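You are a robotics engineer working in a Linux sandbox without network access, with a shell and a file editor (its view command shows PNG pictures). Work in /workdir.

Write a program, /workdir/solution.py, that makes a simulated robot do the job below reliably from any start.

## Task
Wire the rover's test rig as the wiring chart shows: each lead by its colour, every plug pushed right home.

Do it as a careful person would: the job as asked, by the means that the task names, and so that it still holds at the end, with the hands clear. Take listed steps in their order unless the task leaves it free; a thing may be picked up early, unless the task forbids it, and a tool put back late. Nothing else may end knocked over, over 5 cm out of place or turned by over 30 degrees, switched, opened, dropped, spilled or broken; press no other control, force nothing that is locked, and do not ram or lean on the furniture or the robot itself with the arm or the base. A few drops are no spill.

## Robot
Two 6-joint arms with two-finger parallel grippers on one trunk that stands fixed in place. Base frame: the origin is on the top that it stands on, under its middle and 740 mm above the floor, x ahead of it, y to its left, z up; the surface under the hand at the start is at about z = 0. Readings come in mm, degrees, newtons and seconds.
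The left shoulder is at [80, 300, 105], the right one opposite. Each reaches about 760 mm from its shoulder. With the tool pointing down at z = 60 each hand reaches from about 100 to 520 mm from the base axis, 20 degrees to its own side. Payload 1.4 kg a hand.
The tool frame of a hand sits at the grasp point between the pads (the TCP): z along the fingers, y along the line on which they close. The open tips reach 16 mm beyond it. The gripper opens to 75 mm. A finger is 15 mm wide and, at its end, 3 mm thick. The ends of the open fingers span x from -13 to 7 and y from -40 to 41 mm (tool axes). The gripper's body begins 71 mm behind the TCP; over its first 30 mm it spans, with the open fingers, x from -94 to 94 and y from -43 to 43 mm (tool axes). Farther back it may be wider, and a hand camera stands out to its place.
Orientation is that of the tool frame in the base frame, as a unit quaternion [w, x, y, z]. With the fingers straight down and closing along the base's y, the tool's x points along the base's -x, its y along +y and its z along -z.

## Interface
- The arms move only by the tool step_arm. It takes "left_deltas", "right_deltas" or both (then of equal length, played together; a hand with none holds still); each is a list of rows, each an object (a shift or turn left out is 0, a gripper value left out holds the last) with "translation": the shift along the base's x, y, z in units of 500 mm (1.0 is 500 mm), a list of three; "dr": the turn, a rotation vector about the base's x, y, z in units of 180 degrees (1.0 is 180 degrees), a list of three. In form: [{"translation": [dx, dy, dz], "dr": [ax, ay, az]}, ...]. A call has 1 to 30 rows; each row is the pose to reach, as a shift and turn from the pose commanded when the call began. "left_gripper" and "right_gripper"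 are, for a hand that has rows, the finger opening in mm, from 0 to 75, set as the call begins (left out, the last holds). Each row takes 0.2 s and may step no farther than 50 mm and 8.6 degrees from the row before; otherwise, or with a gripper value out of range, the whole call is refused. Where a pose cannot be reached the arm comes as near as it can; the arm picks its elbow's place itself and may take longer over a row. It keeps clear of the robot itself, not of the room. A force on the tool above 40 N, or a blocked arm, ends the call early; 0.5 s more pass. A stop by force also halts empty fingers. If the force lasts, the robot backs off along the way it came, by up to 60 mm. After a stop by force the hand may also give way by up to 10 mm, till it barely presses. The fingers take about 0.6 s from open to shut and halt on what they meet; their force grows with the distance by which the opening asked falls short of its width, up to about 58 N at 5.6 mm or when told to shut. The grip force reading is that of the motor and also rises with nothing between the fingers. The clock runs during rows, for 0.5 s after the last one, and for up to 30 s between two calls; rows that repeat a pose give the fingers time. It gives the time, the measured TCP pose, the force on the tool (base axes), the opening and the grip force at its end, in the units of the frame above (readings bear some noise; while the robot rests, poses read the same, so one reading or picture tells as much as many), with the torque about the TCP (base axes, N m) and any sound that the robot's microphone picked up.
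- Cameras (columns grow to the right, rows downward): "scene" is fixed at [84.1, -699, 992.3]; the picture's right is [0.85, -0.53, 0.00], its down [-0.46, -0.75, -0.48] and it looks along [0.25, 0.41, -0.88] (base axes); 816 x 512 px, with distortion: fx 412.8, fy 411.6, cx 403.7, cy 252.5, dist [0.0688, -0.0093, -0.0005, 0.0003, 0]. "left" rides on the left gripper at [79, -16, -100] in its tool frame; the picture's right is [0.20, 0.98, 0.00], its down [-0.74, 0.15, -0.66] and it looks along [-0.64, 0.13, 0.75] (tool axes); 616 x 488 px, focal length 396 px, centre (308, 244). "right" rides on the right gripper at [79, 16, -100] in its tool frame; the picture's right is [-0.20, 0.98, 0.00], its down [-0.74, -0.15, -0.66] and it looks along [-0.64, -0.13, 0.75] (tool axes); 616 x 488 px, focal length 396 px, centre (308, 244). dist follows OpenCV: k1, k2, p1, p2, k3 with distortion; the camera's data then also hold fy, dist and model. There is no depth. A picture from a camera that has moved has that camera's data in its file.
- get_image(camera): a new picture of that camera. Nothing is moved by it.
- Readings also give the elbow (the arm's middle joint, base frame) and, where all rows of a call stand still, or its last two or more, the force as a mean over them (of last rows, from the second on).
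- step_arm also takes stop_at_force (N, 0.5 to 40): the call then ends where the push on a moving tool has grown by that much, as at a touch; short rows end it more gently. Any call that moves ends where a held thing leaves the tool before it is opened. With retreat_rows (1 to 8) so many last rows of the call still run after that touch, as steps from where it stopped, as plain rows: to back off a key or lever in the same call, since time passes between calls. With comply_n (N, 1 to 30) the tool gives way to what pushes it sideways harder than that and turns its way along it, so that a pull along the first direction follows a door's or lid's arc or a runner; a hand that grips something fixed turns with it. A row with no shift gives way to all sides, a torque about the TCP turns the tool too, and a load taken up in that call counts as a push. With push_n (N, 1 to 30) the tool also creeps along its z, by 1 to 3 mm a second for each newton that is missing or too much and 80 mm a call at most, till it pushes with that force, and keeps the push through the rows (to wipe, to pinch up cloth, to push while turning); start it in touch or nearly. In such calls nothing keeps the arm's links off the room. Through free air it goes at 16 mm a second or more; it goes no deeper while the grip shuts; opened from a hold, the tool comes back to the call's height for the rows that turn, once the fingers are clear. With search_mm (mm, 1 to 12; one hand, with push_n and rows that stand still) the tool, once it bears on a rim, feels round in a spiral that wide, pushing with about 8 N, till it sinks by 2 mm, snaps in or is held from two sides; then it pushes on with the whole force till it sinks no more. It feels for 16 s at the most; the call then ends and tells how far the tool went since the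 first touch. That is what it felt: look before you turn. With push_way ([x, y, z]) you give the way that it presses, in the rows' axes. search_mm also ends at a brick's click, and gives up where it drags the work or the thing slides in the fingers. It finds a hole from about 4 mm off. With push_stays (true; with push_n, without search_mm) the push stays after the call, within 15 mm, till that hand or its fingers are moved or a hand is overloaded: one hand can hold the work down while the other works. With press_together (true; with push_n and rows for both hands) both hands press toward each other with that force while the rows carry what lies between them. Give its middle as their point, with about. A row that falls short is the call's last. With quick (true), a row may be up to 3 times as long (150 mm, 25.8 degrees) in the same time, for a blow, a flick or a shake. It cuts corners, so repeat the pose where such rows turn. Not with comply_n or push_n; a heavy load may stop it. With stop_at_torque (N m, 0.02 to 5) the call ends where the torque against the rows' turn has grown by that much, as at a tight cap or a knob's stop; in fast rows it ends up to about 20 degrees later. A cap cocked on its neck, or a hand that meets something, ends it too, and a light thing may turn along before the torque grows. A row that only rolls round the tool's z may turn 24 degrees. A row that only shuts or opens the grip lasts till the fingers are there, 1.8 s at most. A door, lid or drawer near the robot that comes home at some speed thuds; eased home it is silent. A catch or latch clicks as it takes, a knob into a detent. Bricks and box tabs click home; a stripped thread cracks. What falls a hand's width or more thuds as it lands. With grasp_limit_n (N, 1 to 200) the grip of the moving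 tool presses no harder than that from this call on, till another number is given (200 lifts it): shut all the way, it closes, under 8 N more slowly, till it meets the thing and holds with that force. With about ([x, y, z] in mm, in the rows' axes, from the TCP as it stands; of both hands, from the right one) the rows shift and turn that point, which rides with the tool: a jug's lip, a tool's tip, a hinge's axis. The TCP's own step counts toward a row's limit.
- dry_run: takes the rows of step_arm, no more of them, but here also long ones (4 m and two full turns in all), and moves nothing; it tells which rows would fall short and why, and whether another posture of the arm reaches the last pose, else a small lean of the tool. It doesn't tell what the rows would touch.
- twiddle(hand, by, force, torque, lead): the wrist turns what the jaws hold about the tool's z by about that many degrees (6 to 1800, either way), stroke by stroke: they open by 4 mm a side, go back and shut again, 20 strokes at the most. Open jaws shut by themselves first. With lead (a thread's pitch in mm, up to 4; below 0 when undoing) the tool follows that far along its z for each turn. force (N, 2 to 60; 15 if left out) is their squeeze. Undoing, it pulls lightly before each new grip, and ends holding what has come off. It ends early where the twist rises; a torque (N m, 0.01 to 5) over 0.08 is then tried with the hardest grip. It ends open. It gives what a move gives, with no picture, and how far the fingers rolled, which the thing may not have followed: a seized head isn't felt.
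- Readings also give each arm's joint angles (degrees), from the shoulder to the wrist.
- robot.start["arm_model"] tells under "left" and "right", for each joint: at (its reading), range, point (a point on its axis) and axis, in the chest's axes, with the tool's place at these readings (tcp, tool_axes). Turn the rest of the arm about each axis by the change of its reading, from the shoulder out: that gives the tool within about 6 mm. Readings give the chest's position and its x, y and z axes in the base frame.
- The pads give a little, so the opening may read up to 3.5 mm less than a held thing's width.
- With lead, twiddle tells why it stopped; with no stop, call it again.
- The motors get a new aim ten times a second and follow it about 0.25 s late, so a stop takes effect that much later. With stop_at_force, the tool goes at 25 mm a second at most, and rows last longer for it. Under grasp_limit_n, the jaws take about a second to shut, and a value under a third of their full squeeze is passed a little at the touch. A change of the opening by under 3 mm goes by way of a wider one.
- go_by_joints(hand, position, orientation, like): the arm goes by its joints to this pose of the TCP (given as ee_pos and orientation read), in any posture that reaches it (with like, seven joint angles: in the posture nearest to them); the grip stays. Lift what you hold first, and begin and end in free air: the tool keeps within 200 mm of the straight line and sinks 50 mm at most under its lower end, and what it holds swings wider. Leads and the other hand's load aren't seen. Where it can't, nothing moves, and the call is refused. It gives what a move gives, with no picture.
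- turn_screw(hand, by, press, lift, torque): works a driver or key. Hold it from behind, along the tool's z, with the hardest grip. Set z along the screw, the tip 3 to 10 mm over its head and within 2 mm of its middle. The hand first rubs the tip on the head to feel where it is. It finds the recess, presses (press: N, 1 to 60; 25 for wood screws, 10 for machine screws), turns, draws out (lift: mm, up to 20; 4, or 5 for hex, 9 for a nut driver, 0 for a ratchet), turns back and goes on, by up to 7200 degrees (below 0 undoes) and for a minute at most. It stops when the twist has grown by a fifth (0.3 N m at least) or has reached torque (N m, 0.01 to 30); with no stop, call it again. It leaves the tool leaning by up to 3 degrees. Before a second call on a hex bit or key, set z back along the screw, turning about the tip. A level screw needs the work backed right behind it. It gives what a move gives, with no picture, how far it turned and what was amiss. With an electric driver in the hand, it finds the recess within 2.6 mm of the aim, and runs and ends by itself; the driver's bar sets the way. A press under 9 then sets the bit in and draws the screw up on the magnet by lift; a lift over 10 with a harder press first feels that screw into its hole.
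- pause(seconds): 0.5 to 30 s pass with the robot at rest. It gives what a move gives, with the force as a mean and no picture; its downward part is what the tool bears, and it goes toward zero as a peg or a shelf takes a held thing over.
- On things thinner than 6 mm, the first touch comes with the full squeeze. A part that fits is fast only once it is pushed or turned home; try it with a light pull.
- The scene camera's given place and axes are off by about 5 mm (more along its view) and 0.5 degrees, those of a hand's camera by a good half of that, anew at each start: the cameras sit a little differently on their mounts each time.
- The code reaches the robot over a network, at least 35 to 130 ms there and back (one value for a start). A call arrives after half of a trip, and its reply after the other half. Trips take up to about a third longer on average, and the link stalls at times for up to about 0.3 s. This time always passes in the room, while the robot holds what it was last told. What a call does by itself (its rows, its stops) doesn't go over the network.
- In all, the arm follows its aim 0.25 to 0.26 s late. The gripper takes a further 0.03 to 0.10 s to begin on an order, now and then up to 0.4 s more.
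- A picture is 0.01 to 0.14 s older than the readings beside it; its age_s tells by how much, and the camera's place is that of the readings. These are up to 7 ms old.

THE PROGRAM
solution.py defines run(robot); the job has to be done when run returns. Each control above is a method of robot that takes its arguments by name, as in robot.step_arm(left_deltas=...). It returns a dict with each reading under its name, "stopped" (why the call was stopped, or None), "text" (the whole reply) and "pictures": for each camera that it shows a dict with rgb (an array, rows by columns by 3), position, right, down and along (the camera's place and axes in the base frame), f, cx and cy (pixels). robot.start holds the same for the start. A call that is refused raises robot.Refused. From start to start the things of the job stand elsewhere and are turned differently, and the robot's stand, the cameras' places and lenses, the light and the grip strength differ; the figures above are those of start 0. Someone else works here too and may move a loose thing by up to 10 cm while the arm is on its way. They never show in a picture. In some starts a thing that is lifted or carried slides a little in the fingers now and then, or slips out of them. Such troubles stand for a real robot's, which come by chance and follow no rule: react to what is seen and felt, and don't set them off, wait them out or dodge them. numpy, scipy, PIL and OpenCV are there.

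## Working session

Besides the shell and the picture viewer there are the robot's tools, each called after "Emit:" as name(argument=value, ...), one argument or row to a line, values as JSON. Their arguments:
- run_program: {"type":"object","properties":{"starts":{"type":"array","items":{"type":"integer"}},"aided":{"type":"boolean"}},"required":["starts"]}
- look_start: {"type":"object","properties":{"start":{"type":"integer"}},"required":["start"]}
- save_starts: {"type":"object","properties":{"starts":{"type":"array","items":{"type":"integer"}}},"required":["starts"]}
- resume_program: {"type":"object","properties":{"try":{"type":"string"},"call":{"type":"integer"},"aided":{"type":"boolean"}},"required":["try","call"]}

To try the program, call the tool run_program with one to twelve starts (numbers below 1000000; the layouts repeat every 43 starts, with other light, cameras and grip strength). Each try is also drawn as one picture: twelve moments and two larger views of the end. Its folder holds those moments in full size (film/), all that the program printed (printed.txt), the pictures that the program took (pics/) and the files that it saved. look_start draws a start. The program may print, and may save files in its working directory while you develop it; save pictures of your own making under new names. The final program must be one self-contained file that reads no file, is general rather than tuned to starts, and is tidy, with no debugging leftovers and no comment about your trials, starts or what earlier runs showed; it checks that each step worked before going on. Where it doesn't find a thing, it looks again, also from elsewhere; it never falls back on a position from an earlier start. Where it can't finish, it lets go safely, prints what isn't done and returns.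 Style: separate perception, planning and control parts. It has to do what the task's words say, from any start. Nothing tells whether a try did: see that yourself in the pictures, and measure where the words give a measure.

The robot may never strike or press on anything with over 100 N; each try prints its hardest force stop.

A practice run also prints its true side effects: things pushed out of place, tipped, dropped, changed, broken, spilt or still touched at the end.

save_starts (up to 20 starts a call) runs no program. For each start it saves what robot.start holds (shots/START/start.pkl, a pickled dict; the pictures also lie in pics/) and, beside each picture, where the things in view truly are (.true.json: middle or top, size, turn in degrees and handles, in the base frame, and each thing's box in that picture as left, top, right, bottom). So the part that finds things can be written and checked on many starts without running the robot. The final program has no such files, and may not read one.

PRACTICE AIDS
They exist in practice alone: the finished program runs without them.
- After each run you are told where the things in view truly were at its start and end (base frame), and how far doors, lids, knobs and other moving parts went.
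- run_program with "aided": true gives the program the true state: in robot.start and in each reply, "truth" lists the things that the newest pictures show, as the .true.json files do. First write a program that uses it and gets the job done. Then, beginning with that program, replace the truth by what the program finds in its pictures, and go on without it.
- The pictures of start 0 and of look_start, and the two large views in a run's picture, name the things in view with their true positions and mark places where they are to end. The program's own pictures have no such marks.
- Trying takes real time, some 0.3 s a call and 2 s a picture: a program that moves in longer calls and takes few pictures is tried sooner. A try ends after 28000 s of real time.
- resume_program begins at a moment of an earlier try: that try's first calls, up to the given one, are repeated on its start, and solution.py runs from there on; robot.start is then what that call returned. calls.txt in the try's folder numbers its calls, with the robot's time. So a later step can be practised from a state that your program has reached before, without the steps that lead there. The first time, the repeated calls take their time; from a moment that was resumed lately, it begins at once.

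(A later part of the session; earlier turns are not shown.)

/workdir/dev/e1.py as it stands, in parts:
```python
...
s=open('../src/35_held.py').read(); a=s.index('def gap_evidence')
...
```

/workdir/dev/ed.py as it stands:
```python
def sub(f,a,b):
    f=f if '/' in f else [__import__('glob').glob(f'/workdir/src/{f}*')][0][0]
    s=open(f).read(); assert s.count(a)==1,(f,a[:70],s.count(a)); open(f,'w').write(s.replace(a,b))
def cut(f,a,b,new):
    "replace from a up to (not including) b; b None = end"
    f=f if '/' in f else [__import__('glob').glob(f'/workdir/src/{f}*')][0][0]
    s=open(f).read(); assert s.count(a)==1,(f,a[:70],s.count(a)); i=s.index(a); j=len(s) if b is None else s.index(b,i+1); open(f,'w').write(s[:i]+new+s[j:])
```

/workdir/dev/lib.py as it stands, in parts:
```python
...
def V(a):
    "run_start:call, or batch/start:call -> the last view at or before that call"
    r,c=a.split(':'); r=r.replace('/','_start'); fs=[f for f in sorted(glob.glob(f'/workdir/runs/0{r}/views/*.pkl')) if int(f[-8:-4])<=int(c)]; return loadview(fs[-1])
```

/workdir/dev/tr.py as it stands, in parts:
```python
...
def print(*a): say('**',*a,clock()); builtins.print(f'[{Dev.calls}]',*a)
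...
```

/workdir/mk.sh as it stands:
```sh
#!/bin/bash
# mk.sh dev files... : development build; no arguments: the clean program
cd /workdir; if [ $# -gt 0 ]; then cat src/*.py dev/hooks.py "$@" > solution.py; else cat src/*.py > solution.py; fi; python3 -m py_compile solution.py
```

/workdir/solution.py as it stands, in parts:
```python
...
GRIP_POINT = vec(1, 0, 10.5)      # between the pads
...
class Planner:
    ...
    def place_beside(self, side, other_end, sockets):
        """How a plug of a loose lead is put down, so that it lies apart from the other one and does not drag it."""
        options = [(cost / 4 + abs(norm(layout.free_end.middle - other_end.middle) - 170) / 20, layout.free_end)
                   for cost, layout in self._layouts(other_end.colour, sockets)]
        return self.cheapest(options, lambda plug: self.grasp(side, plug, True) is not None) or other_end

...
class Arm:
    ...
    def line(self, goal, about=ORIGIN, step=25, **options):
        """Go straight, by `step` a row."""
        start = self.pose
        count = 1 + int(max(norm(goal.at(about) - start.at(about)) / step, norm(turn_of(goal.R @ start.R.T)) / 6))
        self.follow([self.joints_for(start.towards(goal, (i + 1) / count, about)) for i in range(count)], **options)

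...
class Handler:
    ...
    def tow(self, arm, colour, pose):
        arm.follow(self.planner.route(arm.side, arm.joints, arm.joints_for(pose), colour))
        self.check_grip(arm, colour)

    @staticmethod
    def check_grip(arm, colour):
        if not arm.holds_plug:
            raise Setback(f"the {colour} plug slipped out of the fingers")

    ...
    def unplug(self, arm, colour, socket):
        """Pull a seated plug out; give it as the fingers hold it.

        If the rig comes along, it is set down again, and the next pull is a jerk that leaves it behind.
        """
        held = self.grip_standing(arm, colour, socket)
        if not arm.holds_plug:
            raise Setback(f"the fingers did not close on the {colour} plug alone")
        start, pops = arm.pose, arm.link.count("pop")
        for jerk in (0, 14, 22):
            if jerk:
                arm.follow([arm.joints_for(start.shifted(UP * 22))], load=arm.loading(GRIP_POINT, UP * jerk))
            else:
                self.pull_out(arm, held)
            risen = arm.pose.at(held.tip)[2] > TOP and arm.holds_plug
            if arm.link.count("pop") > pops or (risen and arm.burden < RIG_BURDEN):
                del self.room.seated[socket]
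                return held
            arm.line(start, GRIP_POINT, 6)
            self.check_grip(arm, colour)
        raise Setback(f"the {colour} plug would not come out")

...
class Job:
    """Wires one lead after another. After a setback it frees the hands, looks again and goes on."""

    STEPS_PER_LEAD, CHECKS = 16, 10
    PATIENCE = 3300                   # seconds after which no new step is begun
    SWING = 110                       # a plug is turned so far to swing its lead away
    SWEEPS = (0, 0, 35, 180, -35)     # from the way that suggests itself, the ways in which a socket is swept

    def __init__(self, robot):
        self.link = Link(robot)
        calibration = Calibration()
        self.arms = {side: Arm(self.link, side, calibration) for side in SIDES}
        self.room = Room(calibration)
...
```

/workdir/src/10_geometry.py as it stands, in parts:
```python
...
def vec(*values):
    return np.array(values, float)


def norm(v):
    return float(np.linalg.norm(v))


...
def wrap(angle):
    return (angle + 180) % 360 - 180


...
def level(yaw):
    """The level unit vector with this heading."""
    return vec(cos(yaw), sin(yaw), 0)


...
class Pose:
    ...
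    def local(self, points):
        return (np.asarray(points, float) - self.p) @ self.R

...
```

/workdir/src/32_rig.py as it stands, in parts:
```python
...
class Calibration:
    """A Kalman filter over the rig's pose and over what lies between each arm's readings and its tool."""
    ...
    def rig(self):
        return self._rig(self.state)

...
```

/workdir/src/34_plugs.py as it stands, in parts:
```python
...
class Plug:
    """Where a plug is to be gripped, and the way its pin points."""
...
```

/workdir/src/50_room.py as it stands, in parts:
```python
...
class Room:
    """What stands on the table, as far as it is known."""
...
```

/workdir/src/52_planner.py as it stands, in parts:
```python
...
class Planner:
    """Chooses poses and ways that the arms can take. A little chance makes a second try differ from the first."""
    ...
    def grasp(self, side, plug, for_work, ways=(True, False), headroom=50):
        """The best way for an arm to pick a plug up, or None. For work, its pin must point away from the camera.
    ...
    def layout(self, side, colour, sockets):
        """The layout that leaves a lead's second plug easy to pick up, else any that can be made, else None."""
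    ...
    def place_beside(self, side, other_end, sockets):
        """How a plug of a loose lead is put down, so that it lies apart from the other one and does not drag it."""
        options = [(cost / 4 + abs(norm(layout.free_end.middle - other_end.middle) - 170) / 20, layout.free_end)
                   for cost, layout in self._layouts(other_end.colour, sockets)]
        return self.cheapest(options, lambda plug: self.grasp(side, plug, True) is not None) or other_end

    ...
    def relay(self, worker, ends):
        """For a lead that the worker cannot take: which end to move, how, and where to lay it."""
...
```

```bash
cd /workdir/dev && cat > t49.py <<'EOF'
from lib import *
v=V('48/38:1178'); cal=Calibration(); cal.state=v.d['state']; room=Room(cal); P=Planner(room)
room.seated={0:'yellow',7:'yellow',1:'red',5:'red',2:'white',8:'white',3:'green',6:'green'}
print(room.rig.p)
rng=np.random.default_rng(1)
cases=[Plug('blue',vec(256,-417,6),level(153)),Plug('blue',vec(182,-498,6),level(140)),Plug('blue',vec(226,-420,6),level(119)),Plug('blue',vec(159,-398,6),level(100)),Plug('blue',vec(330,-520,6),level(140)),Plug('blue',vec(400,300,6),level(20)),Plug('blue',vec(250,450,6),level(-120)),Plug('blue',vec(500,-560,6),level(-10))]
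for p in cases:
    out=[]; t=time.time()
    for k in range(4):
        if P.grasp('right',p,True): out.append('OK'); break
        plan=P.relay('right',[p])
        if plan is None: out.append('none'); break
        e,g,laid,dr=plan; out.append(f'{g.side[0]} {"away" if g.pin_away else "toward"} -> {laid.middle[:2].round()} y{laid.yaw:.0f}')
        p=Plug('blue',laid.middle,level(laid.yaw+0.2*wrap(p.yaw-laid.yaw)))
    print(out,'%.1fs'%(time.time()-t),flush=True)
for socks in ((4,9),(1,5),(0,7),(3,6)):
    L=P.layout('right','blue',socks); q=P.place_beside('right',L.free_end,socks); print(socks,L.socket,room.rig.local(L.free_end.middle),room.rig.local(q.middle),q.middle,q.yaw,norm(q.middle-L.free_end.middle))
EOF
(cd .. && OMP_NUM_THREADS=1 timeout 100 python3 dev/smoke.py 3 .12 > /tmp/smoke.txt 2>&1 &) ; OMP_NUM_THREADS=1 timeout 100 python3 t49.py; cat smoke.py | head -60
```

```text
[ 201.68 -171.05    0.  ]
['r toward -> [  96. -549.] y-160', 'OK'] 0.2s
['r toward -> [ 101. -594.] y-160', 'OK'] 0.2s
['r toward -> [ 350. -387.] y60', 'OK'] 0.1s
['r toward -> [ 306. -391.] y60', 'OK'] 0.1s
['r toward -> [ 355. -431.] y60', 'OK'] 0.4s
['l away -> [346.  76.] y0', 'OK'] 0.1s
['none'] 0.0s
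['OK'] 0.0s
(4, 9) 4 [266.91  44.82   6.  ] [248.41 -80.63   6.  ] [ 147.82 -426.6     6.  ] -113.35289038576404 126.80412931797663
(1, 5) 5 [-331.37   97.87    6.  ] [-276.17  -56.62    6.  ] [116.12  97.57   6.  ] 110.08393756836071 164.0571799148082
(0, 7) 0 [-264.91   52.79    6.  ] [-121.58  -76.8     6.  ] [112.43 -58.29   6.  ] 122.71203477873662 193.22639938677136
(3, 6) 3 [218.77  81.22   6.  ] [235.84   7.92   6.  ] [ 234.55 -404.72    6.  ] -46.7046281315261 75.25991359215953
# smoke.py seed : runs solution.py against a fake robot with random outcomes, to catch exceptions
import sys,os,pickle,random,numpy as np,glob
os.makedirs('/tmp/smoke',exist_ok=True); src=open('/workdir/solution.py').read(); start=pickle.load(open('/workdir/shots/0/start.pkl','rb')); os.chdir('/tmp/smoke')
G={'__name__':'sol'}; import types; m=types.ModuleType('sol'); sys.modules['sol']=m; G=m.__dict__
head,_,tail=src.partition('# ---------------------------------------------------------------- development hooks')
exec(compile(head,'solution.py','exec'),G); globals().update({k:v for k,v in G.items() if not k.startswith('__')})
R=random.Random(int(sys.argv[1])); P=float(sys.argv[2]) if len(sys.argv)>2 else .1
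class Fake:
    class Refused(Exception): pass
    def __init__(s):
        s.start=start; s.pose={k:tool_reading(start,k) for k in SIDES}; s.w=dict(left=75,right=75); s.f=0; s.t=0
        s.mount={k:s.pose[k].inverse()@camera_reading(start['pictures'][k]) for k in SIDES}
    def reply(s,text=''):
        d=dict(time=s.t,text=text,stopped='force' if R.random()<P/60 and s.t>9 else None)
        for k in SIDES:
            x,y,z,w=Rotation.from_matrix(s.pose[k].R).as_quat(); d.update({k+'_ee_pos':list(s.pose[k].p),k+'_orientation':[w,x,y,z],k+'_gripper_width':s.w[k],k+'_finger_force':s.f,k+'_contact_force':[0,0,0]})
        return d
    def go_by_joints(s,**a): return s.reply()
    def step_arm(s,**a):
        for k in SIDES:
            if k+'_deltas' in a:
                r=a[k+'_deltas'][-1]; s.t+=.5+.2*len(a[k+'_deltas']); s.pose[k]=Pose(s.pose[k].p+np.array(r['translation'])*500,rot(np.array(r['dr'])*180)@s.pose[k].R)
                if k+'_gripper' in a: s.w[k]=a[k+'_gripper'] or (11 if R.random()>P/2 else 0)
        s.f=5 if a.get('grasp_limit_n')==1 else s.f
        return s.reply(R.choice(['heard: snap']*10+['']*10+['heard: pop']*(R.random()<.02)))
    def get_image(s,camera):
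        c=s.pose[camera]@s.mount[camera]; return dict(text='',pictures={camera:dict(start['pictures'][camera],position=c.p,right=c.R[:,0],down=c.R[:,1],along=c.R[:,2])})
LEADS=dict(green=((201,-521),(507,-543)),red=((360,-459),(650,-558)),white=((306,152),(610,119)),yellow=((135,84),(429,170)),blue=((301,274),(606,262)))
def find_plugs(view,colour,is_open,tethered):
    job=JOB[0]; is_open(vec(300,0,6))
    if R.random()<P: return []
    if tethered:
        e=job.layouts[colour].free_end; return [Plug(colour,e.middle,level(e.yaw+(R.random()<P*2)*R.choice([-120,120])),.8)]
    if job.room.plugs[colour]: return job.room.plugs[colour]
    a,b=[vec(*p,6) for p in LEADS[colour]]; return [Plug(colour,a,unit(a-b),.8),Plug(colour,b,unit(b-a),.8)]
JOB=[]; ji=Job.__init__
def init(s,r): JOB.append(s); ji(s,r)
Job.__init__=init
def take(s,view,reach,least,turns=0):
    s.calibration.start_over(Pose(vec(260,-190,0),rot_z(-80))); return R.random()>P
Scout._take_marks=take; RigMarks.learn=lambda *a:None
G.update(find_plugs=find_plugs,measure_mount=lambda v:v.mount,find_chart=lambda v,g:g,dot_votes=lambda v,c:np.eye(5)[[3,0,4,1,2,0,1,3,4,2]],
  fit_plug=lambda v,p,t:p,fit_held=lambda v,c,p,d,s=0,sl=0:Plug(c,vec(5,0,10),rot_y(15)@UP,.3 if R.random()<P/2 else .8),gap_evidence=lambda *a:0,standing_gap=lambda *a:R.choice([None,3.,3.]) if R.random()<P*5 else 0.)
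G['lead_at_foot']=(lambda f:lambda v,c,h:(f(v,c,h),(R.choice(c),level(R.random()*360)) if c and R.random()<.7 else None)[1])(lead_at_foot)
low=Insertion._lower
def lower(s,tip,floor):
    low(s,tip,floor+6); return R.random()<.4
Insertion._lower=lower
Arm.LAG=Arm.LAG*0.02
if tail: exec(compile('\n'*head.count('\n')+tail,'solution.py','exec'),G); G['MAX_SETBACKS']=99; G['pickle']=types.SimpleNamespace(dump=lambda *a:0)
f=Fake(); G['run'](f); print('END',f.t)
```

```bash
cd /workdir/dev && cat > e50.py <<'EOF'
from ed import *
sub('72','''            arm.line(start, GRIP_POINT, 6)
            self.check_grip(arm, colour)
''','''            self.check_grip(arm, colour)
            arm.line(start, GRIP_POINT, 6)
''')
sub('52','(cost / 4 + abs(norm(layout.free_end.middle - other_end.middle) - 170) / 20','(cost / 3 + abs(norm(layout.free_end.middle - other_end.middle) - 160) / 20')
sub('80','PATIENCE = 3300','PATIENCE = 3000')
EOF
python3 e50.py; cd ..; sleep 25; cat /tmp/smoke.txt | tail -20; ./mk.sh; python3 dev/lint.py; (OMP_NUM_THREADS=1 timeout 75 python3 dev/smoke.py 5 .2 2>&1 | tail -12); cat /tmp/smoke.txt | tail -5; python3 -c "
import random
r=random.Random(49); s=[]
while len(s)<12:
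    n=r.randrange(1000,100000)
    if n%43 not in [x%43 for x in s]: s.append(n)
print(s,[x%43 for x in s])"; head -30 solution.py
```

```text
undefined set()
unused []
attrs {'discard', 'Refused', 'as_matrix', 'multivariate_normal', 'from_matrix', 'default_rng', 'from_quat', 'as_rotvec'}
long [] 2591
Trying again: the green plug slipped out of the fingers.
Trying again: the fingers did not close on the green plug alone.
Trying again: the white plug would not go into socket C.
Trying again: the right arm was stopped: force.
Trying again: the white plug is not where it was seen.
Trying again: the red plug has left socket LEFT MOTOR.
Trying again: the right arm was stopped: force.
Trying again: the red plug lies out of reach.
Trying again: the red plug is not where it was seen.
Trying again: socket B could not be made out.
Not done, since it has taken too long. Still to be wired: red, yellow, white, green.
END 3062.4999999999955
Trying again: the yellow plug has left socket TILT SENSOR.
Trying again: the white plug has left socket C.
Trying again: the right arm was stopped: force.
Not done, since it has taken too long. Still to be wired: none.
END 3385.099999999992
[9766, 46132, 55164, 15484, 43401, 99580, 73660, 68015, 7510, 90110, 97460, 21230] [5, 36, 38, 4, 14, 35, 1, 32, 28, 25, 22, 31]
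"""Wire the rover's test rig as its chart shows.

The arm nearest the rig picks a plug up where it lies, swivels it in a light grip against
the rig's edge until it points along the fingers, aims it with the hand camera and pushes it
home. The other arm only brings leads within reach. The soft arms are calibrated on the
rig's sockets and labels as the work goes on.

Lengths are in mm, angles in degrees, forces in N.
"""
from contextlib import contextmanager, suppress
from dataclasses import dataclass
from itertools import product

import cv2
import numpy as np
from scipy.optimize import least_squares
from scipy.spatial.transform import Rotation

# ======================================================================================
# Geometry
# ======================================================================================

UP = np.array([0., 0., 1.])
ORIGIN = np.zeros(3)
FINGERS_DOWN = np.diag([-1., 1., -1.])


def vec(*values):
    return np.array(values, float)
```

Emit:
run_program(
  starts=[9766,46132,55164,15484,43401,99580,73660,68015,7510,90110,97460,21230],
  aided=false,
)

```text
start 9766: the program ran to its end; ended at 2038 s after 1339 calls; force stops 0; side effects: none; picture: runs/049_start9766/film.png
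truly, at the start (base frame, mm): yellow patch lead middle [406.0, 119.0, 3.0]; yellow jack plug middle [255.0, 146.0, 6.0], turned -100.0 degrees; yellow jack plug middle [557.0, 94.0, 6.0], turned -100.0 degrees; red patch lead middle [520.0, -623.0, 3.0]; red jack plug middle [369.0, -600.0, 6.0], turned -99.0 degrees; red jack plug middle [671.0, -647.0, 6.0], turned -99.0 degrees; white patch lead middle [285.0, 140.0, 3.0]; white jack plug middle [137.0, 102.0, 6.0], turned -75.0 degrees; white jack plug middle [432.0, 181.0, 6.0], turned -75.0 degrees; green patch lead middle [431.0, -572.0, 3.0]; green jack plug middle [285.0, -525.0, 6.0], turned -108.0 degrees; green jack plug middle [577.0, -618.0, 6.0], turned -108.0 degrees; blue patch lead middle [338.0, 280.0, 3.0]; blue jack plug middle [185.0, 275.0, 6.0], turned -88.0 degrees; blue jack plug middle [491.0, 285.0, 6.0], turned -88.0 degrees; test rig middle [360.0, -236.0, 22.0], turned -84.0 degrees
truly, at the end (base frame, mm): yellow patch lead middle [348.0, -231.0, 65.0]; yellow jack plug middle [383.0, -234.0, 51.0], turned 70.0 degrees; yellow jack plug middle [294.0, -170.0, 51.0], turned -57.0 degrees; red patch lead middle [307.0, -138.0, 65.0]; red jack plug middle [369.0, -102.0, 51.0], turned 92.0 degrees; red jack plug middle [297.0, -206.0, 51.0], turned -95.0 degrees; white patch lead middle [346.0, -308.0, 78.0]; white jack plug middle [389.0, -300.0, 51.0], turned 86.0 degrees; white jack plug middle [301.0, -242.0, 51.0], turned -76.0 degrees; green patch lead middle [309.0, -101.0, 44.0]; green jack plug middle [240.0, -123.0, 6.0], turned 24.0 degrees; green jack plug middle [387.0, -51.0, 16.0], turned -138.0 degrees; blue patch lead middle [345.0, -359.0, 124.0]; blue jack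 plug middle [395.0, -365.0, 51.0], turned 88.0 degrees; blue jack plug middle [308.0, -314.0, 51.0], turned -95.0 degrees; test rig middle [361.0, -236.0, 22.0], turned -84.0 degrees
Trying again: the green plug sits badly in the fingers.
Trying again: the green plug lies out of reach.
Trying again: the green plug lies out of reach.
Trying again: the fingers did not close on the white plug alone.
Trying again: the green plug sits badly in the fingers.
Trying again: neither arm reaches the green lead.
Trying again: neither arm reaches the green lead.
Trying again: neither arm reaches the green lead.
Trying again: neither arm reaches the green lead.
Trying again: neither arm reaches the green lead.
Trying again: neither arm reaches the green lead.
Trying again: the green lead was not found.
Not done, since there were too many setbacks. Still to be wired: green.

start 46132: the program ran to its end; ended at 2197 s after 1524 calls; force stops 1, the hardest at 40 N; side effects: none; picture: runs/049_start46132/film.png
truly, at the start (base frame, mm): yellow patch lead middle [406.0, 236.0, 3.0]; yellow jack plug middle [254.0, 219.0, 6.0], turned -87.0 degrees; yellow jack plug middle [557.0, 233.0, 6.0], turned -103.0 degrees; red patch lead middle [242.0, -672.0, 3.0]; red jack plug middle [104.0, -737.0, 6.0], turned -65.0 degrees; white patch lead middle [267.0, 89.0, 3.0]; white jack plug middle [117.0, 119.0, 6.0], turned -101.0 degrees; white jack plug middle [418.0, 60.0, 6.0], turned -101.0 degrees; green patch lead middle [312.0, -538.0, 3.0]; green jack plug middle [159.0, -548.0, 6.0], turned -86.0 degrees; green jack plug middle [464.0, -526.0, 6.0], turned -86.0 degrees; blue patch lead middle [409.0, 215.0, 4.0]; blue jack plug middle [553.0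, 176.0, 6.0], turned -92.0 degrees; wiring chart middle [542.0, -199.0, 133.0], turned -86.0 degrees; test rig middle [258.0, -207.0, 22.0], turned -102.0 degrees
truly, at the end (base frame, mm): yellow patch lead middle [269.0, -181.0, 67.0]; yellow jack plug middle [215.0, -124.0, 51.0], turned 88.0 degrees; yellow jack plug middle [280.0, -212.0, 51.0], turned -59.0 degrees; red patch lead middle [257.0, -150.0, 78.0]; red jack plug middle [308.0, -83.0, 51.0], turned 73.0 degrees; red jack plug middle [207.0, -159.0, 51.0], turned -24.0 degrees; white patch lead middle [209.0, -256.0, 74.0]; white jack plug middle [265.0, -276.0, 51.0], turned -44.0 degrees; white jack plug middle [199.0, -194.0, 51.0], turned -49.0 degrees; green patch lead middle [227.0, -169.0, 72.0]; green jack plug middle [293.0, -147.0, 51.0], turned 65.0 degrees; green jack plug middle [192.0, -229.0, 52.0], turned 168.0 degrees; blue patch lead middle [201.0, -299.0, 62.0]; blue jack plug middle [184.0, -264.0, 51.0], turned 56.0 degrees; blue jack plug middle [251.0, -341.0, 51.0], turned -109.0 degrees; wiring chart middle [542.0, -199.0, 133.0], turned -86.0 degrees
Trying again: the fingers did not close on the white plug alone.
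Trying again: the white plug slipped out of the fingers.
Trying again: the right arm was stopped: stopped in row 2 (right hand): the force on the tool passed its limit at 40 N (the readings are from after the stop); the commanded pose is now the measured one.
Trying again: the blue plug is not where it was seen.
Every lead is wired as the chart shows.

start 55164: the program ran to its end; ended at 1888 s after 1361 calls; force stops 2, the hardest at 40 N; side effects: none; picture: runs/049_start55164/film.png
truly, at the start (base frame, mm): yellow patch lead middle [168.0, 162.0, 3.0]; yellow jack plug middle [15.0, 158.0, 6.0], turned -88.0 degrees; yellow jack plug middle [321.0, 168.0, 6.0], turned -88.0 degrees; red patch lead middle [344.0, -548.0, 5.0]; red jack plug middle [240.0, -642.0, 6.0], turned -26.0 degrees; red jack plug middle [488.0, -537.0, 6.0], turned -99.0 degrees; white patch lead middle [325.0, 304.0, 3.0]; white jack plug middle [182.0, 359.0, 6.0], turned -111.0 degrees; white jack plug middle [468.0, 250.0, 6.0], turned -111.0 degrees; green patch lead middle [242.0, -521.0, 3.0]; green jack plug middle [91.0, -501.0, 6.0], turned -96.0 degrees; green jack plug middle [395.0, -536.0, 6.0], turned -93.0 degrees; blue patch lead middle [272.0, 262.0, 4.0]; blue jack plug middle [132.0, 200.0, 6.0], turned -67.0 degrees; blue jack plug middle [412.0, 323.0, 6.0], turned -70.0 degrees; wiring chart middle [489.0, -163.0, 133.0], turned -89.0 degrees
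truly, at the end (base frame, mm): yellow patch lead middle [249.0, -135.0, 63.0]; yellow jack plug middle [273.0, -164.0, 51.0], turned 160.0 degrees; yellow jack plug middle [185.0, -100.0, 51.0], turned -75.0 degrees; red patch lead middle [227.0, -104.0, 85.0]; red jack plug middle [261.0, -32.0, 51.0], turned 122.0 degrees; red jack plug middle [188.0, -136.0, 51.0], turned -65.0 degrees; white patch lead middle [230.0, -178.0, 49.0]; white jack plug middle [192.0, -172.0, 51.0], turned -59.0 degrees; white jack plug middle [280.0, -229.0, 51.0], turned -79.0 degrees; green patch lead middle [210.0, -134.0, 71.0]; green jack plug middle [267.0, -98.0, 51.0], turned 88.0 degrees; green jack plug middle [195.0, -208.0, 51.0], turned 179.0 degrees; blue patch lead middle [213.0, -283.0, 115.0]; blue jack plug middle [199.0, -243.0, 51.0], turned 79.0 degrees; blue jack plug middle [287.0, -295.0, 51.0], turned -131.0 degrees; wiring chart middle [489.0, -163.0, 133.0], turned -89.0 degrees
Trying again: the green plug lies out of reach.
Trying again: the right arm was stopped: stopped in row 2 (right hand): the force on the tool passed its limit at 40 N (the readings are from after the stop); the commanded pose is now the measured one.
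Trying again: the red plug is not where it was seen.
Trying again: the blue plug lies out of reach.
Every lead is wired as the chart shows.

start 15484: the program ran to its end; ended at 1859 s after 1271 calls; force stops 0; side effects: none; picture: runs/049_start15484/film.png
truly, at the start (base frame, mm): yellow patch lead middle [337.0, 111.0, 3.0]; yellow jack plug middle [192.0, 157.0, 6.0], turned -106.0 degrees; yellow jack plug middle [485.0, 71.0, 6.0], turned -102.0 degrees; red patch lead middle [439.0, -668.0, 3.0]; red jack plug middle [295.0, -615.0, 6.0], turned -109.0 degrees; red jack plug middle [582.0, -721.0, 6.0], turned -110.0 degrees; white patch lead middle [354.0, 105.0, 4.0]; white jack plug middle [502.0, 143.0, 6.0], turned -76.0 degrees; green patch lead middle [436.0, -654.0, 4.0]; green jack plug middle [293.0, -708.0, 6.0], turned -69.0 degrees; green jack plug middle [578.0, -598.0, 6.0], turned -69.0 degrees; blue patch lead middle [434.0, 288.0, 3.0]; blue jack plug middle [586.0, 276.0, 6.0], turned -94.0 degrees; test rig middle [312.0, -210.0, 22.0], turned -78.0 degrees; wiring chart middle [584.0, -229.0, 133.0], turned -92.0 degrees
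truly, at the end (base frame, mm): yellow patch lead middle [287.0, -146.0, 71.0]; yellow jack plug middle [334.0, -205.0, 51.0], turned 141.0 degrees; yellow jack plug middle [238.0, -152.0, 51.0], turned -50.0 degrees; red patch lead middle [275.0, -157.0, 86.0]; red jack plug middle [246.0, -188.0, 51.0], turned 110.0 degrees; red jack plug middle [306.0, -76.0, 51.0], turned -117.0 degrees; white patch lead middle [275.0, -226.0, 87.0]; white jack plug middle [348.0, -270.0, 51.0], turned 84.0 degrees; white jack plug middle [254.0, -223.0, 51.0], turned -84.0 degrees; green patch lead middle [279.0, -180.0, 66.0]; green jack plug middle [320.0, -141.0, 51.0], turned 59.0 degrees; green jack plug middle [261.0, -258.0, 51.0], turned -87.0 degrees; blue patch lead middle [292.0, -337.0, 115.0]; blue jack plug middle [269.0, -293.0, 51.0], turned 96.0 degrees; blue jack plug middle [362.0, -334.0, 51.0], turned -142.0 degrees; test rig middle [312.0, -210.0, 22.0], turned -78.0 degrees
Trying again: the white plug is not where it was seen.
Trying again: the red plug sits badly in the fingers.
Every lead is wired as the chart shows.

start 43401: the program ran to its end; ended at 1861 s after 1265 calls; force stops 0; side effects: none; picture: runs/049_start43401/film.png
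truly, at the start (base frame, mm): yellow patch lead middle [441.0, 176.0, 6.0]; yellow jack plug middle [317.0, 264.0, 6.0], turned -126.0 degrees; yellow jack plug middle [547.0, 67.0, 6.0], turned -141.0 degrees; red patch lead middle [461.0, -587.0, 3.0]; red jack plug middle [310.0, -562.0, 6.0], turned -100.0 degrees; red jack plug middle [612.0, -614.0, 6.0], turned -100.0 degrees; white patch lead middle [513.0, 144.0, 3.0]; white jack plug middle [363.0, 177.0, 6.0], turned -102.0 degrees; white jack plug middle [662.0, 112.0, 6.0], turned -104.0 degrees; green patch lead middle [300.0, -525.0, 3.0]; green jack plug middle [148.0, -546.0, 6.0], turned -82.0 degrees; green jack plug middle [451.0, -503.0, 6.0], turned -82.0 degrees; blue patch lead middle [315.0, 237.0, 3.0]; blue jack plug middle [166.0, 203.0, 6.0], turned -77.0 degrees; blue jack plug middle [464.0, 273.0, 6.0], turned -77.0 degrees; test rig middle [316.0, -199.0, 22.0], turned -95.0 degrees
truly, at the end (base frame, mm): yellow patch lead middle [288.0, -140.0, 78.0]; yellow jack plug middle [262.0, -122.0, 51.0], turned 164.0 degrees; yellow jack plug middle [337.0, -201.0, 51.0], turned -28.0 degrees; red patch lead middle [299.0, -138.0, 89.0]; red jack plug middle [349.0, -69.0, 51.0], turned -124.0 degrees; red jack plug middle [259.0, -158.0, 51.0], turned -102.0 degrees; white patch lead middle [274.0, -254.0, 75.0]; white jack plug middle [256.0, -194.0, 51.0], turned 39.0 degrees; white jack plug middle [331.0, -267.0, 51.0], turned 163.0 degrees; green patch lead middle [291.0, -167.0, 66.0]; green jack plug middle [343.0, -135.0, 51.0], turned 46.0 degrees; green jack plug middle [253.0, -230.0, 51.0], turned 172.0 degrees; blue patch lead middle [263.0, -312.0, 119.0]; blue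 jack plug middle [249.0, -266.0, 51.0], turned 96.0 degrees; blue jack plug middle [326.0, -332.0, 51.0], turned 175.0 degrees; test rig middle [315.0, -199.0, 22.0], turned -95.0 degrees
Trying again: the fingers did not close on the red plug alone.
Trying again: the red plug slipped out of the fingers.
Every lead is wired as the chart shows.

start 99580: the program ran to its end; ended at 2049 s after 1376 calls; force stops 0; side effects: none; picture: runs/049_start99580/film.png
truly, at the start (base frame, mm): yellow patch lead middle [425.0, 143.0, 3.0]; yellow jack plug middle [274.0, 118.0, 6.0], turned -80.0 degrees; red patch lead middle [520.0, -545.0, 3.0]; red jack plug middle [367.0, -557.0, 6.0], turned -86.0 degrees; red jack plug middle [673.0, -534.0, 6.0], turned -86.0 degrees; white patch lead middle [325.0, 143.0, 3.0]; white jack plug middle [172.0, 130.0, 6.0], turned -85.0 degrees; white jack plug middle [477.0, 159.0, 6.0], turned -84.0 degrees; green patch lead middle [331.0, -631.0, 3.0]; green jack plug middle [191.0, -570.0, 6.0], turned -113.0 degrees; green jack plug middle [472.0, -691.0, 6.0], turned -113.0 degrees; blue patch lead middle [404.0, 249.0, 3.0]; test rig middle [341.0, -183.0, 22.0], turned -105.0 degrees
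truly, at the end (base frame, mm): yellow patch lead middle [333.0, -120.0, 57.0]; yellow jack plug middle [302.0, -98.0, 51.0], turned 79.0 degrees; yellow jack plug middle [362.0, -189.0, 51.0], turned -41.0 degrees; red patch lead middle [336.0, -124.0, 81.0]; red jack plug middle [292.0, -133.0, 51.0], turned 100.0 degrees; red jack plug middle [397.0, -62.0, 51.0], turned -97.0 degrees; white patch lead middle [303.0, -239.0, 73.0]; white jack plug middle [283.0, -168.0, 51.0], turned 71.0 degrees; white jack plug middle [345.0, -253.0, 51.0], turned -80.0 degrees; green patch lead middle [349.0, -149.0, 55.0]; green jack plug middle [380.0, -126.0, 51.0], turned 120.0 degrees; green jack plug middle [274.0, -203.0, 51.0], turned -108.0 degrees; blue patch lead middle [261.0, -285.0, 103.0]; blue jack plug middle [265.0, -237.0, 51.0], turned 65.0 degrees; blue jack plug middle [328.0, -317.0, 51.0], turned 178.0 degrees; test rig middle [341.0, -184.0, 22.0], turned -105.0 degrees
Trying again: the white plug is not where it was seen.
Trying again: the fingers did not close on the red plug alone.
Every lead is wired as the chart shows.

start 73660: the program ran to its end; ended at 1422 s after 985 calls; force stops 0; side effects: none; picture: runs/049_start73660/film.png
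truly, at the start (base frame, mm): yellow patch lead middle [280.0, 660.0, 4.0]; yellow jack plug middle [129.0, 680.0, 6.0], turned -101.0 degrees; yellow jack plug middle [432.0, 648.0, 6.0], turned -101.0 degrees; red patch lead middle [410.0, -141.0, 3.0]; red jack plug middle [258.0, -153.0, 6.0], turned -86.0 degrees; red jack plug middle [563.0, -130.0, 6.0], turned -86.0 degrees; white patch lead middle [305.0, 664.0, 3.0]; white jack plug middle [165.0, 724.0, 6.0], turned -105.0 degrees; white jack plug middle [442.0, 598.0, 6.0], turned -110.0 degrees; green patch lead middle [483.0, -250.0, 3.0]; green jack plug middle [334.0, -285.0, 6.0], turned -76.0 degrees; green jack plug middle [631.0, -213.0, 6.0], turned -76.0 degrees; blue patch lead middle [466.0, 541.0, 3.0]; blue jack plug middle [319.0, 585.0, 6.0], turned -106.0 degrees; blue jack plug middle [613.0, 499.0, 6.0], turned -106.0 degrees
truly, at the end (base frame, mm): yellow patch lead middle [314.0, 189.0, 62.0]; yellow jack plug middle [300.0, 258.0, 51.0], turned 29.0 degrees; yellow jack plug middle [355.0, 164.0, 51.0], turned -65.0 degrees; red patch lead middle [324.0, 230.0, 91.0]; red jack plug middle [289.0, 224.0, 51.0], turned 42.0 degrees; red jack plug middle [397.0, 289.0, 51.0], turned -103.0 degrees; white patch lead middle [274.0, 144.0, 107.0]; white jack plug middle [277.0, 190.0, 51.0], turned 37.0 degrees; white jack plug middle [334.0, 101.0, 51.0], turned -82.0 degrees; green patch lead middle [319.0, 215.0, 62.0]; green jack plug middle [376.0, 227.0, 51.0], turned -31.0 degrees; green jack plug middle [266.0, 156.0, 51.0], turned -53.0 degrees; blue patch lead middle [259.0, 65.0, 69.0]; blue jack plug middle [313.0, 39.0, 51.0], turned 72.0 degrees; blue jack plug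 middle [255.0, 122.0, 51.0], turned -104.0 degrees; test rig middle [334.0, 171.0, 22.0], turned -108.0 degrees
Trying again: the green plug is not where it was seen.
Trying again: the fingers did not close on the white plug alone.
Every lead is wired as the chart shows.

start 68015: the program ran to its end; ended at 1668 s after 1176 calls; force stops 1, the hardest at 42 N; side effects: none; picture: runs/049_start68015/film.png
truly, at the start (base frame, mm): yellow patch lead middle [439.0, 137.0, 3.0]; yellow jack plug middle [290.0, 103.0, 6.0], turned -77.0 degrees; yellow jack plug middle [588.0, 174.0, 6.0], turned -77.0 degrees; red patch lead middle [484.0, -633.0, 3.0]; red jack plug middle [342.0, -576.0, 6.0], turned -112.0 degrees; red jack plug middle [625.0, -692.0, 6.0], turned -112.0 degrees; white patch lead middle [372.0, 93.0, 3.0]; white jack plug middle [219.0, 95.0, 6.0], turned -91.0 degrees; white jack plug middle [525.0, 94.0, 6.0], turned -90.0 degrees; green patch lead middle [369.0, -706.0, 3.0]; green jack plug middle [216.0, -697.0, 6.0], turned -93.0 degrees; green jack plug middle [522.0, -713.0, 6.0], turned -93.0 degrees; blue patch lead middle [352.0, 253.0, 3.0]; blue jack plug middle [199.0, 250.0, 6.0], turned -88.0 degrees; blue jack plug middle [505.0, 258.0, 6.0], turned -88.0 degrees; test rig middle [324.0, -191.0, 22.0], turned -84.0 degrees
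truly, at the end (base frame, mm): yellow patch lead middle [302.0, -180.0, 59.0]; yellow jack plug middle [257.0, -126.0, 51.0], turned 88.0 degrees; yellow jack plug middle [346.0, -189.0, 51.0], turned -62.0 degrees; red patch lead middle [292.0, -143.0, 90.0]; red jack plug middle [260.0, -162.0, 51.0], turned 81.0 degrees; red jack plug middle [332.0, -58.0, 51.0], turned -75.0 degrees; white patch lead middle [299.0, -255.0, 67.0]; white jack plug middle [264.0, -198.0, 51.0], turned -109.0 degrees; green patch lead middle [303.0, -165.0, 60.0]; green jack plug middle [339.0, -123.0, 51.0], turned 54.0 degrees; green jack plug middle [268.0, -233.0, 51.0], turned 178.0 degrees; blue patch lead middle [293.0, -314.0, 119.0]; blue jack plug middle [271.0, -269.0, 51.0], turned 75.0 degrees; blue jack plug middle [359.0, -321.0, 51.0], turned -111.0 degrees; test rig middle [324.0, -191.0, 22.0], turned -84.0 degrees; wiring chart middle [596.0, -228.0, 133.0], turned -83.0 degrees
Trying again: the right arm was stopped: stopped in row 3 (right hand): the force on the tool passed its limit at 42 N (the readings are from after the stop); the commanded pose is now the measured one.
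Trying again: the white plug lies out of reach.
Every lead is wired as the chart shows.

start 7510: the program ran to its end; ended at 2704 s after 1833 calls; force stops 0; side effects: none; picture: runs/049_start7510/film.png
truly, at the start (base frame, mm): yellow patch lead middle [271.0, 530.0, 3.0]; yellow jack plug middle [118.0, 529.0, 6.0], turned -89.0 degrees; yellow jack plug middle [424.0, 533.0, 6.0], turned -89.0 degrees; red patch lead middle [406.0, -106.0, 3.0]; red jack plug middle [254.0, -94.0, 6.0], turned -95.0 degrees; red jack plug middle [559.0, -119.0, 6.0], turned -95.0 degrees; white patch lead middle [464.0, 601.0, 3.0]; white jack plug middle [311.0, 585.0, 6.0], turned -84.0 degrees; white jack plug middle [616.0, 618.0, 6.0], turned -84.0 degrees; green patch lead middle [508.0, -257.0, 3.0]; green jack plug middle [363.0, -306.0, 6.0], turned -71.0 degrees; green jack plug middle [653.0, -206.0, 6.0], turned -71.0 degrees; blue patch lead middle [269.0, 694.0, 3.0]; blue jack plug middle [122.0, 652.0, 6.0], turned -74.0 degrees; blue jack plug middle [416.0, 738.0, 6.0], turned -74.0 degrees; test rig middle [327.0, 216.0, 22.0], turned -101.0 degrees
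truly, at the end (base frame, mm): yellow patch lead middle [315.0, 239.0, 61.0]; yellow jack plug middle [325.0, 204.0, 51.0], turned -20.0 degrees; yellow jack plug middle [258.0, 289.0, 51.0], turned 153.0 degrees; red patch lead middle [296.0, 269.0, 64.0]; red jack plug middle [251.0, 254.0, 51.0], turned 83.0 degrees; red jack plug middle [350.0, 333.0, 51.0], turned -82.0 degrees; white patch lead middle [278.0, 173.0, 61.0]; white jack plug middle [313.0, 139.0, 51.0], turned 56.0 degrees; white jack plug middle [244.0, 219.0, 51.0], turned -147.0 degrees; green patch lead middle [296.0, 227.0, 57.0]; green jack plug middle [238.0, 183.0, 51.0], turned 66.0 degrees; green jack plug middle [337.0, 268.0, 51.0], turned -113.0 degrees; blue patch lead middle [226.0, 108.0, 70.0]; blue jack plug middle [301.0, 74.0, 51.0], turned 34.0 degrees; blue jack plug middle [231.0, 148.0, 51.0], turned -92.0 degrees; test rig middle [304.0, 208.0, 22.0], turned -101.0 degrees
Trying again: the fingers did not close on the red plug alone.
Trying again: the white plug has left socket C.
Every lead is wired as the chart shows.

start 90110: the program ran to its end; ended at 1607 s after 1140 calls; force stops 0; side effects: none; picture: runs/049_start90110/film.png
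truly, at the start (base frame, mm): yellow patch lead middle [502.0, 174.0, 3.0]; yellow jack plug middle [349.0, 174.0, 6.0], turned -90.0 degrees; red patch lead middle [269.0, -542.0, 3.0]; red jack plug middle [116.0, -546.0, 6.0], turned -89.0 degrees; red jack plug middle [422.0, -539.0, 6.0], turned -89.0 degrees; white patch lead middle [331.0, 201.0, 3.0]; white jack plug middle [483.0, 210.0, 6.0], turned -87.0 degrees; green patch lead middle [454.0, -686.0, 3.0]; green jack plug middle [302.0, -667.0, 6.0], turned -97.0 degrees; green jack plug middle [606.0, -703.0, 6.0], turned -97.0 degrees; blue patch lead middle [317.0, 281.0, 3.0]; blue jack plug middle [470.0, 295.0, 6.0], turned -85.0 degrees; test rig middle [321.0, -230.0, 22.0], turned -83.0 degrees; wiring chart middle [580.0, -194.0, 133.0], turned -93.0 degrees
truly, at the end (base frame, mm): yellow patch lead middle [294.0, -225.0, 64.0]; yellow jack plug middle [343.0, -227.0, 51.0], turned 140.0 degrees; yellow jack plug middle [253.0, -165.0, 51.0], turned -68.0 degrees; red patch lead middle [261.0, -136.0, 75.0]; red jack plug middle [257.0, -201.0, 51.0], turned 89.0 degrees; red jack plug middle [328.0, -96.0, 51.0], turned -23.0 degrees; white patch lead middle [309.0, -298.0, 74.0]; white jack plug middle [350.0, -293.0, 51.0], turned -166.0 degrees; white jack plug middle [261.0, -237.0, 51.0], turned 178.0 degrees; green patch lead middle [322.0, -238.0, 73.0]; green jack plug middle [335.0, -162.0, 51.0], turned -119.0 degrees; green jack plug middle [266.0, -273.0, 51.0], turned -23.0 degrees; blue patch lead middle [297.0, -354.0, 69.0]; blue jack plug middle [358.0, -359.0, 51.0], turned 86.0 degrees; blue jack plug middle [270.0, -308.0, 51.0], turned -75.0 degrees; test rig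 middle [321.0, -230.0, 22.0], turned -83.0 degrees
Trying again: the green plug sits badly in the fingers.
Trying again: neither arm reaches the green lead.
Trying again: neither arm reaches the green lead.
Trying again: neither arm reaches the green lead.
Trying again: the green plug lies out of reach.
Trying again: the green plug lies out of reach.
Trying again: the right arm was stopped: stopped in row 3 (right hand): the held thing left the tool; the commanded pose is now the measured one.
Trying again: the green plug lies out of reach.
Every lead is wired as the chart shows.

start 97460: the program ran to its end; ended at 2385 s after 1660 calls; force stops 1, the hardest at 40 N; side effects: none; picture: runs/049_start97460/film.png
truly, at the start (base frame, mm): yellow patch lead middle [424.0, 128.0, 3.0]; yellow jack plug middle [273.0, 152.0, 6.0], turned -99.0 degrees; yellow jack plug middle [575.0, 105.0, 6.0], turned -99.0 degrees; red patch lead middle [472.0, -536.0, 3.0]; red jack plug middle [320.0, -549.0, 6.0], turned -85.0 degrees; red jack plug middle [625.0, -525.0, 6.0], turned -85.0 degrees; white patch lead middle [318.0, 168.0, 3.0]; white jack plug middle [165.0, 170.0, 6.0], turned -90.0 degrees; white jack plug middle [471.0, 168.0, 6.0], turned -90.0 degrees; green patch lead middle [314.0, -703.0, 3.0]; green jack plug middle [167.0, -747.0, 6.0], turned -73.0 degrees; green jack plug middle [460.0, -658.0, 6.0], turned -73.0 degrees; blue patch lead middle [451.0, 194.0, 3.0]; blue jack plug middle [298.0, 192.0, 6.0], turned -89.0 degrees; blue jack plug middle [604.0, 198.0, 6.0], turned -89.0 degrees; test rig middle [369.0, -174.0, 22.0], turned -93.0 degrees
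truly, at the end (base frame, mm): yellow patch lead middle [371.0, -138.0, 57.0]; yellow jack plug middle [310.0, -99.0, 51.0], turned -28.0 degrees; yellow jack plug middle [387.0, -177.0, 51.0], turned -138.0 degrees; red patch lead middle [351.0, -108.0, 68.0]; red jack plug middle [307.0, -135.0, 51.0], turned 94.0 degrees; red jack plug middle [396.0, -45.0, 51.0], turned -163.0 degrees; white patch lead middle [320.0, -230.0, 69.0]; white jack plug middle [305.0, -171.0, 51.0], turned 101.0 degrees; white jack plug middle [382.0, -242.0, 51.0], turned -96.0 degrees; green patch lead middle [351.0, -141.0, 55.0]; green jack plug middle [391.0, -111.0, 51.0], turned 29.0 degrees; green jack plug middle [303.0, -207.0, 51.0], turned -89.0 degrees; blue patch lead middle [311.0, -290.0, 114.0]; blue jack plug middle [300.0, -243.0, 51.0], turned 93.0 degrees; blue jack plug middle [378.0, -308.0, 51.0], turned -147.0 degrees; test rig middle [365.0, -175.0, 22.0], turned -94.0 degrees
Trying again: the right arm was stopped: stopped in row 1 (right hand): the force on the tool passed its limit at 40 N (the readings are from after the stop); the commanded pose is now the measured one.
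Every lead is wired as the chart shows.

start 21230: the program ran to its end; ended at 1598 s after 1096 calls; force stops 0; side effects: none; picture: runs/049_start21230/film.png
truly, at the start (base frame, mm): yellow patch lead middle [508.0, 115.0, 3.0]; yellow jack plug middle [362.0, 158.0, 6.0], turned -106.0 degrees; red patch lead middle [355.0, -656.0, 3.0]; red jack plug middle [215.0, -594.0, 6.0], turned -114.0 degrees; red jack plug middle [495.0, -719.0, 6.0], turned -114.0 degrees; white patch lead middle [397.0, 108.0, 3.0]; white jack plug middle [548.0, 84.0, 6.0], turned -99.0 degrees; green patch lead middle [444.0, -526.0, 3.0]; green jack plug middle [291.0, -536.0, 6.0], turned -86.0 degrees; green jack plug middle [597.0, -514.0, 6.0], turned -86.0 degrees; blue patch lead middle [388.0, 283.0, 3.0]; blue jack plug middle [235.0, 282.0, 6.0], turned -89.0 degrees; blue jack plug middle [541.0, 285.0, 6.0], turned -89.0 degrees; test rig middle [325.0, -179.0, 22.0], turned -92.0 degrees; wiring chart middle [580.0, -235.0, 133.0], turned -95.0 degrees
truly, at the end (base frame, mm): yellow patch lead middle [331.0, -148.0, 58.0]; yellow jack plug middle [267.0, -105.0, 51.0], turned 104.0 degrees; yellow jack plug middle [347.0, -179.0, 51.0], turned -81.0 degrees; red patch lead middle [299.0, -116.0, 85.0]; red jack plug middle [266.0, -141.0, 51.0], turned 113.0 degrees; red jack plug middle [351.0, -47.0, 51.0], turned -98.0 degrees; white patch lead middle [306.0, -246.0, 76.0]; white jack plug middle [345.0, -245.0, 51.0], turned 97.0 degrees; white jack plug middle [265.0, -177.0, 51.0], turned -101.0 degrees; green patch lead middle [289.0, -135.0, 70.0]; green jack plug middle [349.0, -113.0, 51.0], turned 72.0 degrees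; green jack plug middle [264.0, -213.0, 51.0], turned -74.0 degrees; blue patch lead middle [271.0, -294.0, 110.0]; blue jack plug middle [262.0, -249.0, 51.0], turned 66.0 degrees; blue jack plug middle [342.0, -311.0, 51.0], turned -172.0 degrees; test rig middle [325.0, -179.0, 22.0], turned -92.0 degrees
Trying again: neither arm reaches the red lead.
Every lead is wired as the chart shows.
```

```bash
cd /workdir && ls runs/049_start68015 runs/049_start68015/film | head -40; cmp solution.py <(cat src/*.py) | head -2; cat mk.sh; ls runs/049_start68015/pics | wc -l; ls runs/049_start68015/pics | tail -8
```

```text
runs/049_start68015:
calls.txt
film
film.png
pics
printed.txt
solution.py

runs/049_start68015/film:
00_0s.png
01_47s.png
02_95s.png
03_153s.png
04_242s.png
05_375s.png
06_609s.png
07_753s.png
08_930s.png
09_1146s.png
10_1410s.png
11_1668s.png
#!/bin/bash
# mk.sh dev files... : development build; no arguments: the clean program
cd /workdir; if [ $# -gt 0 ]; then cat src/*.py dev/hooks.py "$@" > solution.py; else cat src/*.py > solution.py; fi; python3 -m py_compile solution.py
294
965_right.json
965_right.png
967_right.json
967_right.png
977_right.json
977_right.png
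995_right.json
995_right.png
```

View /workdir/runs/049_start68015/film.png

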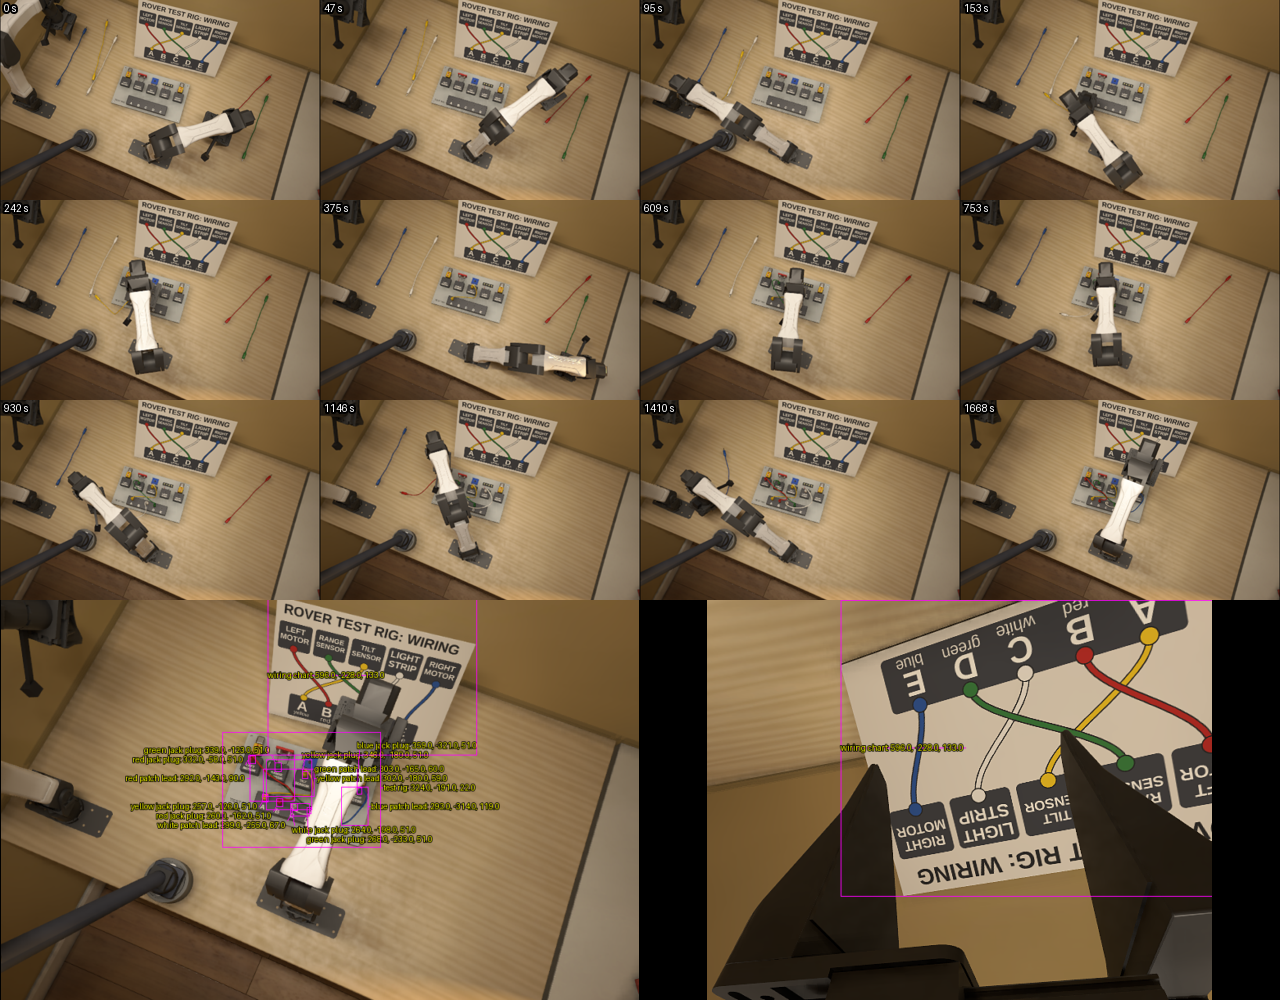

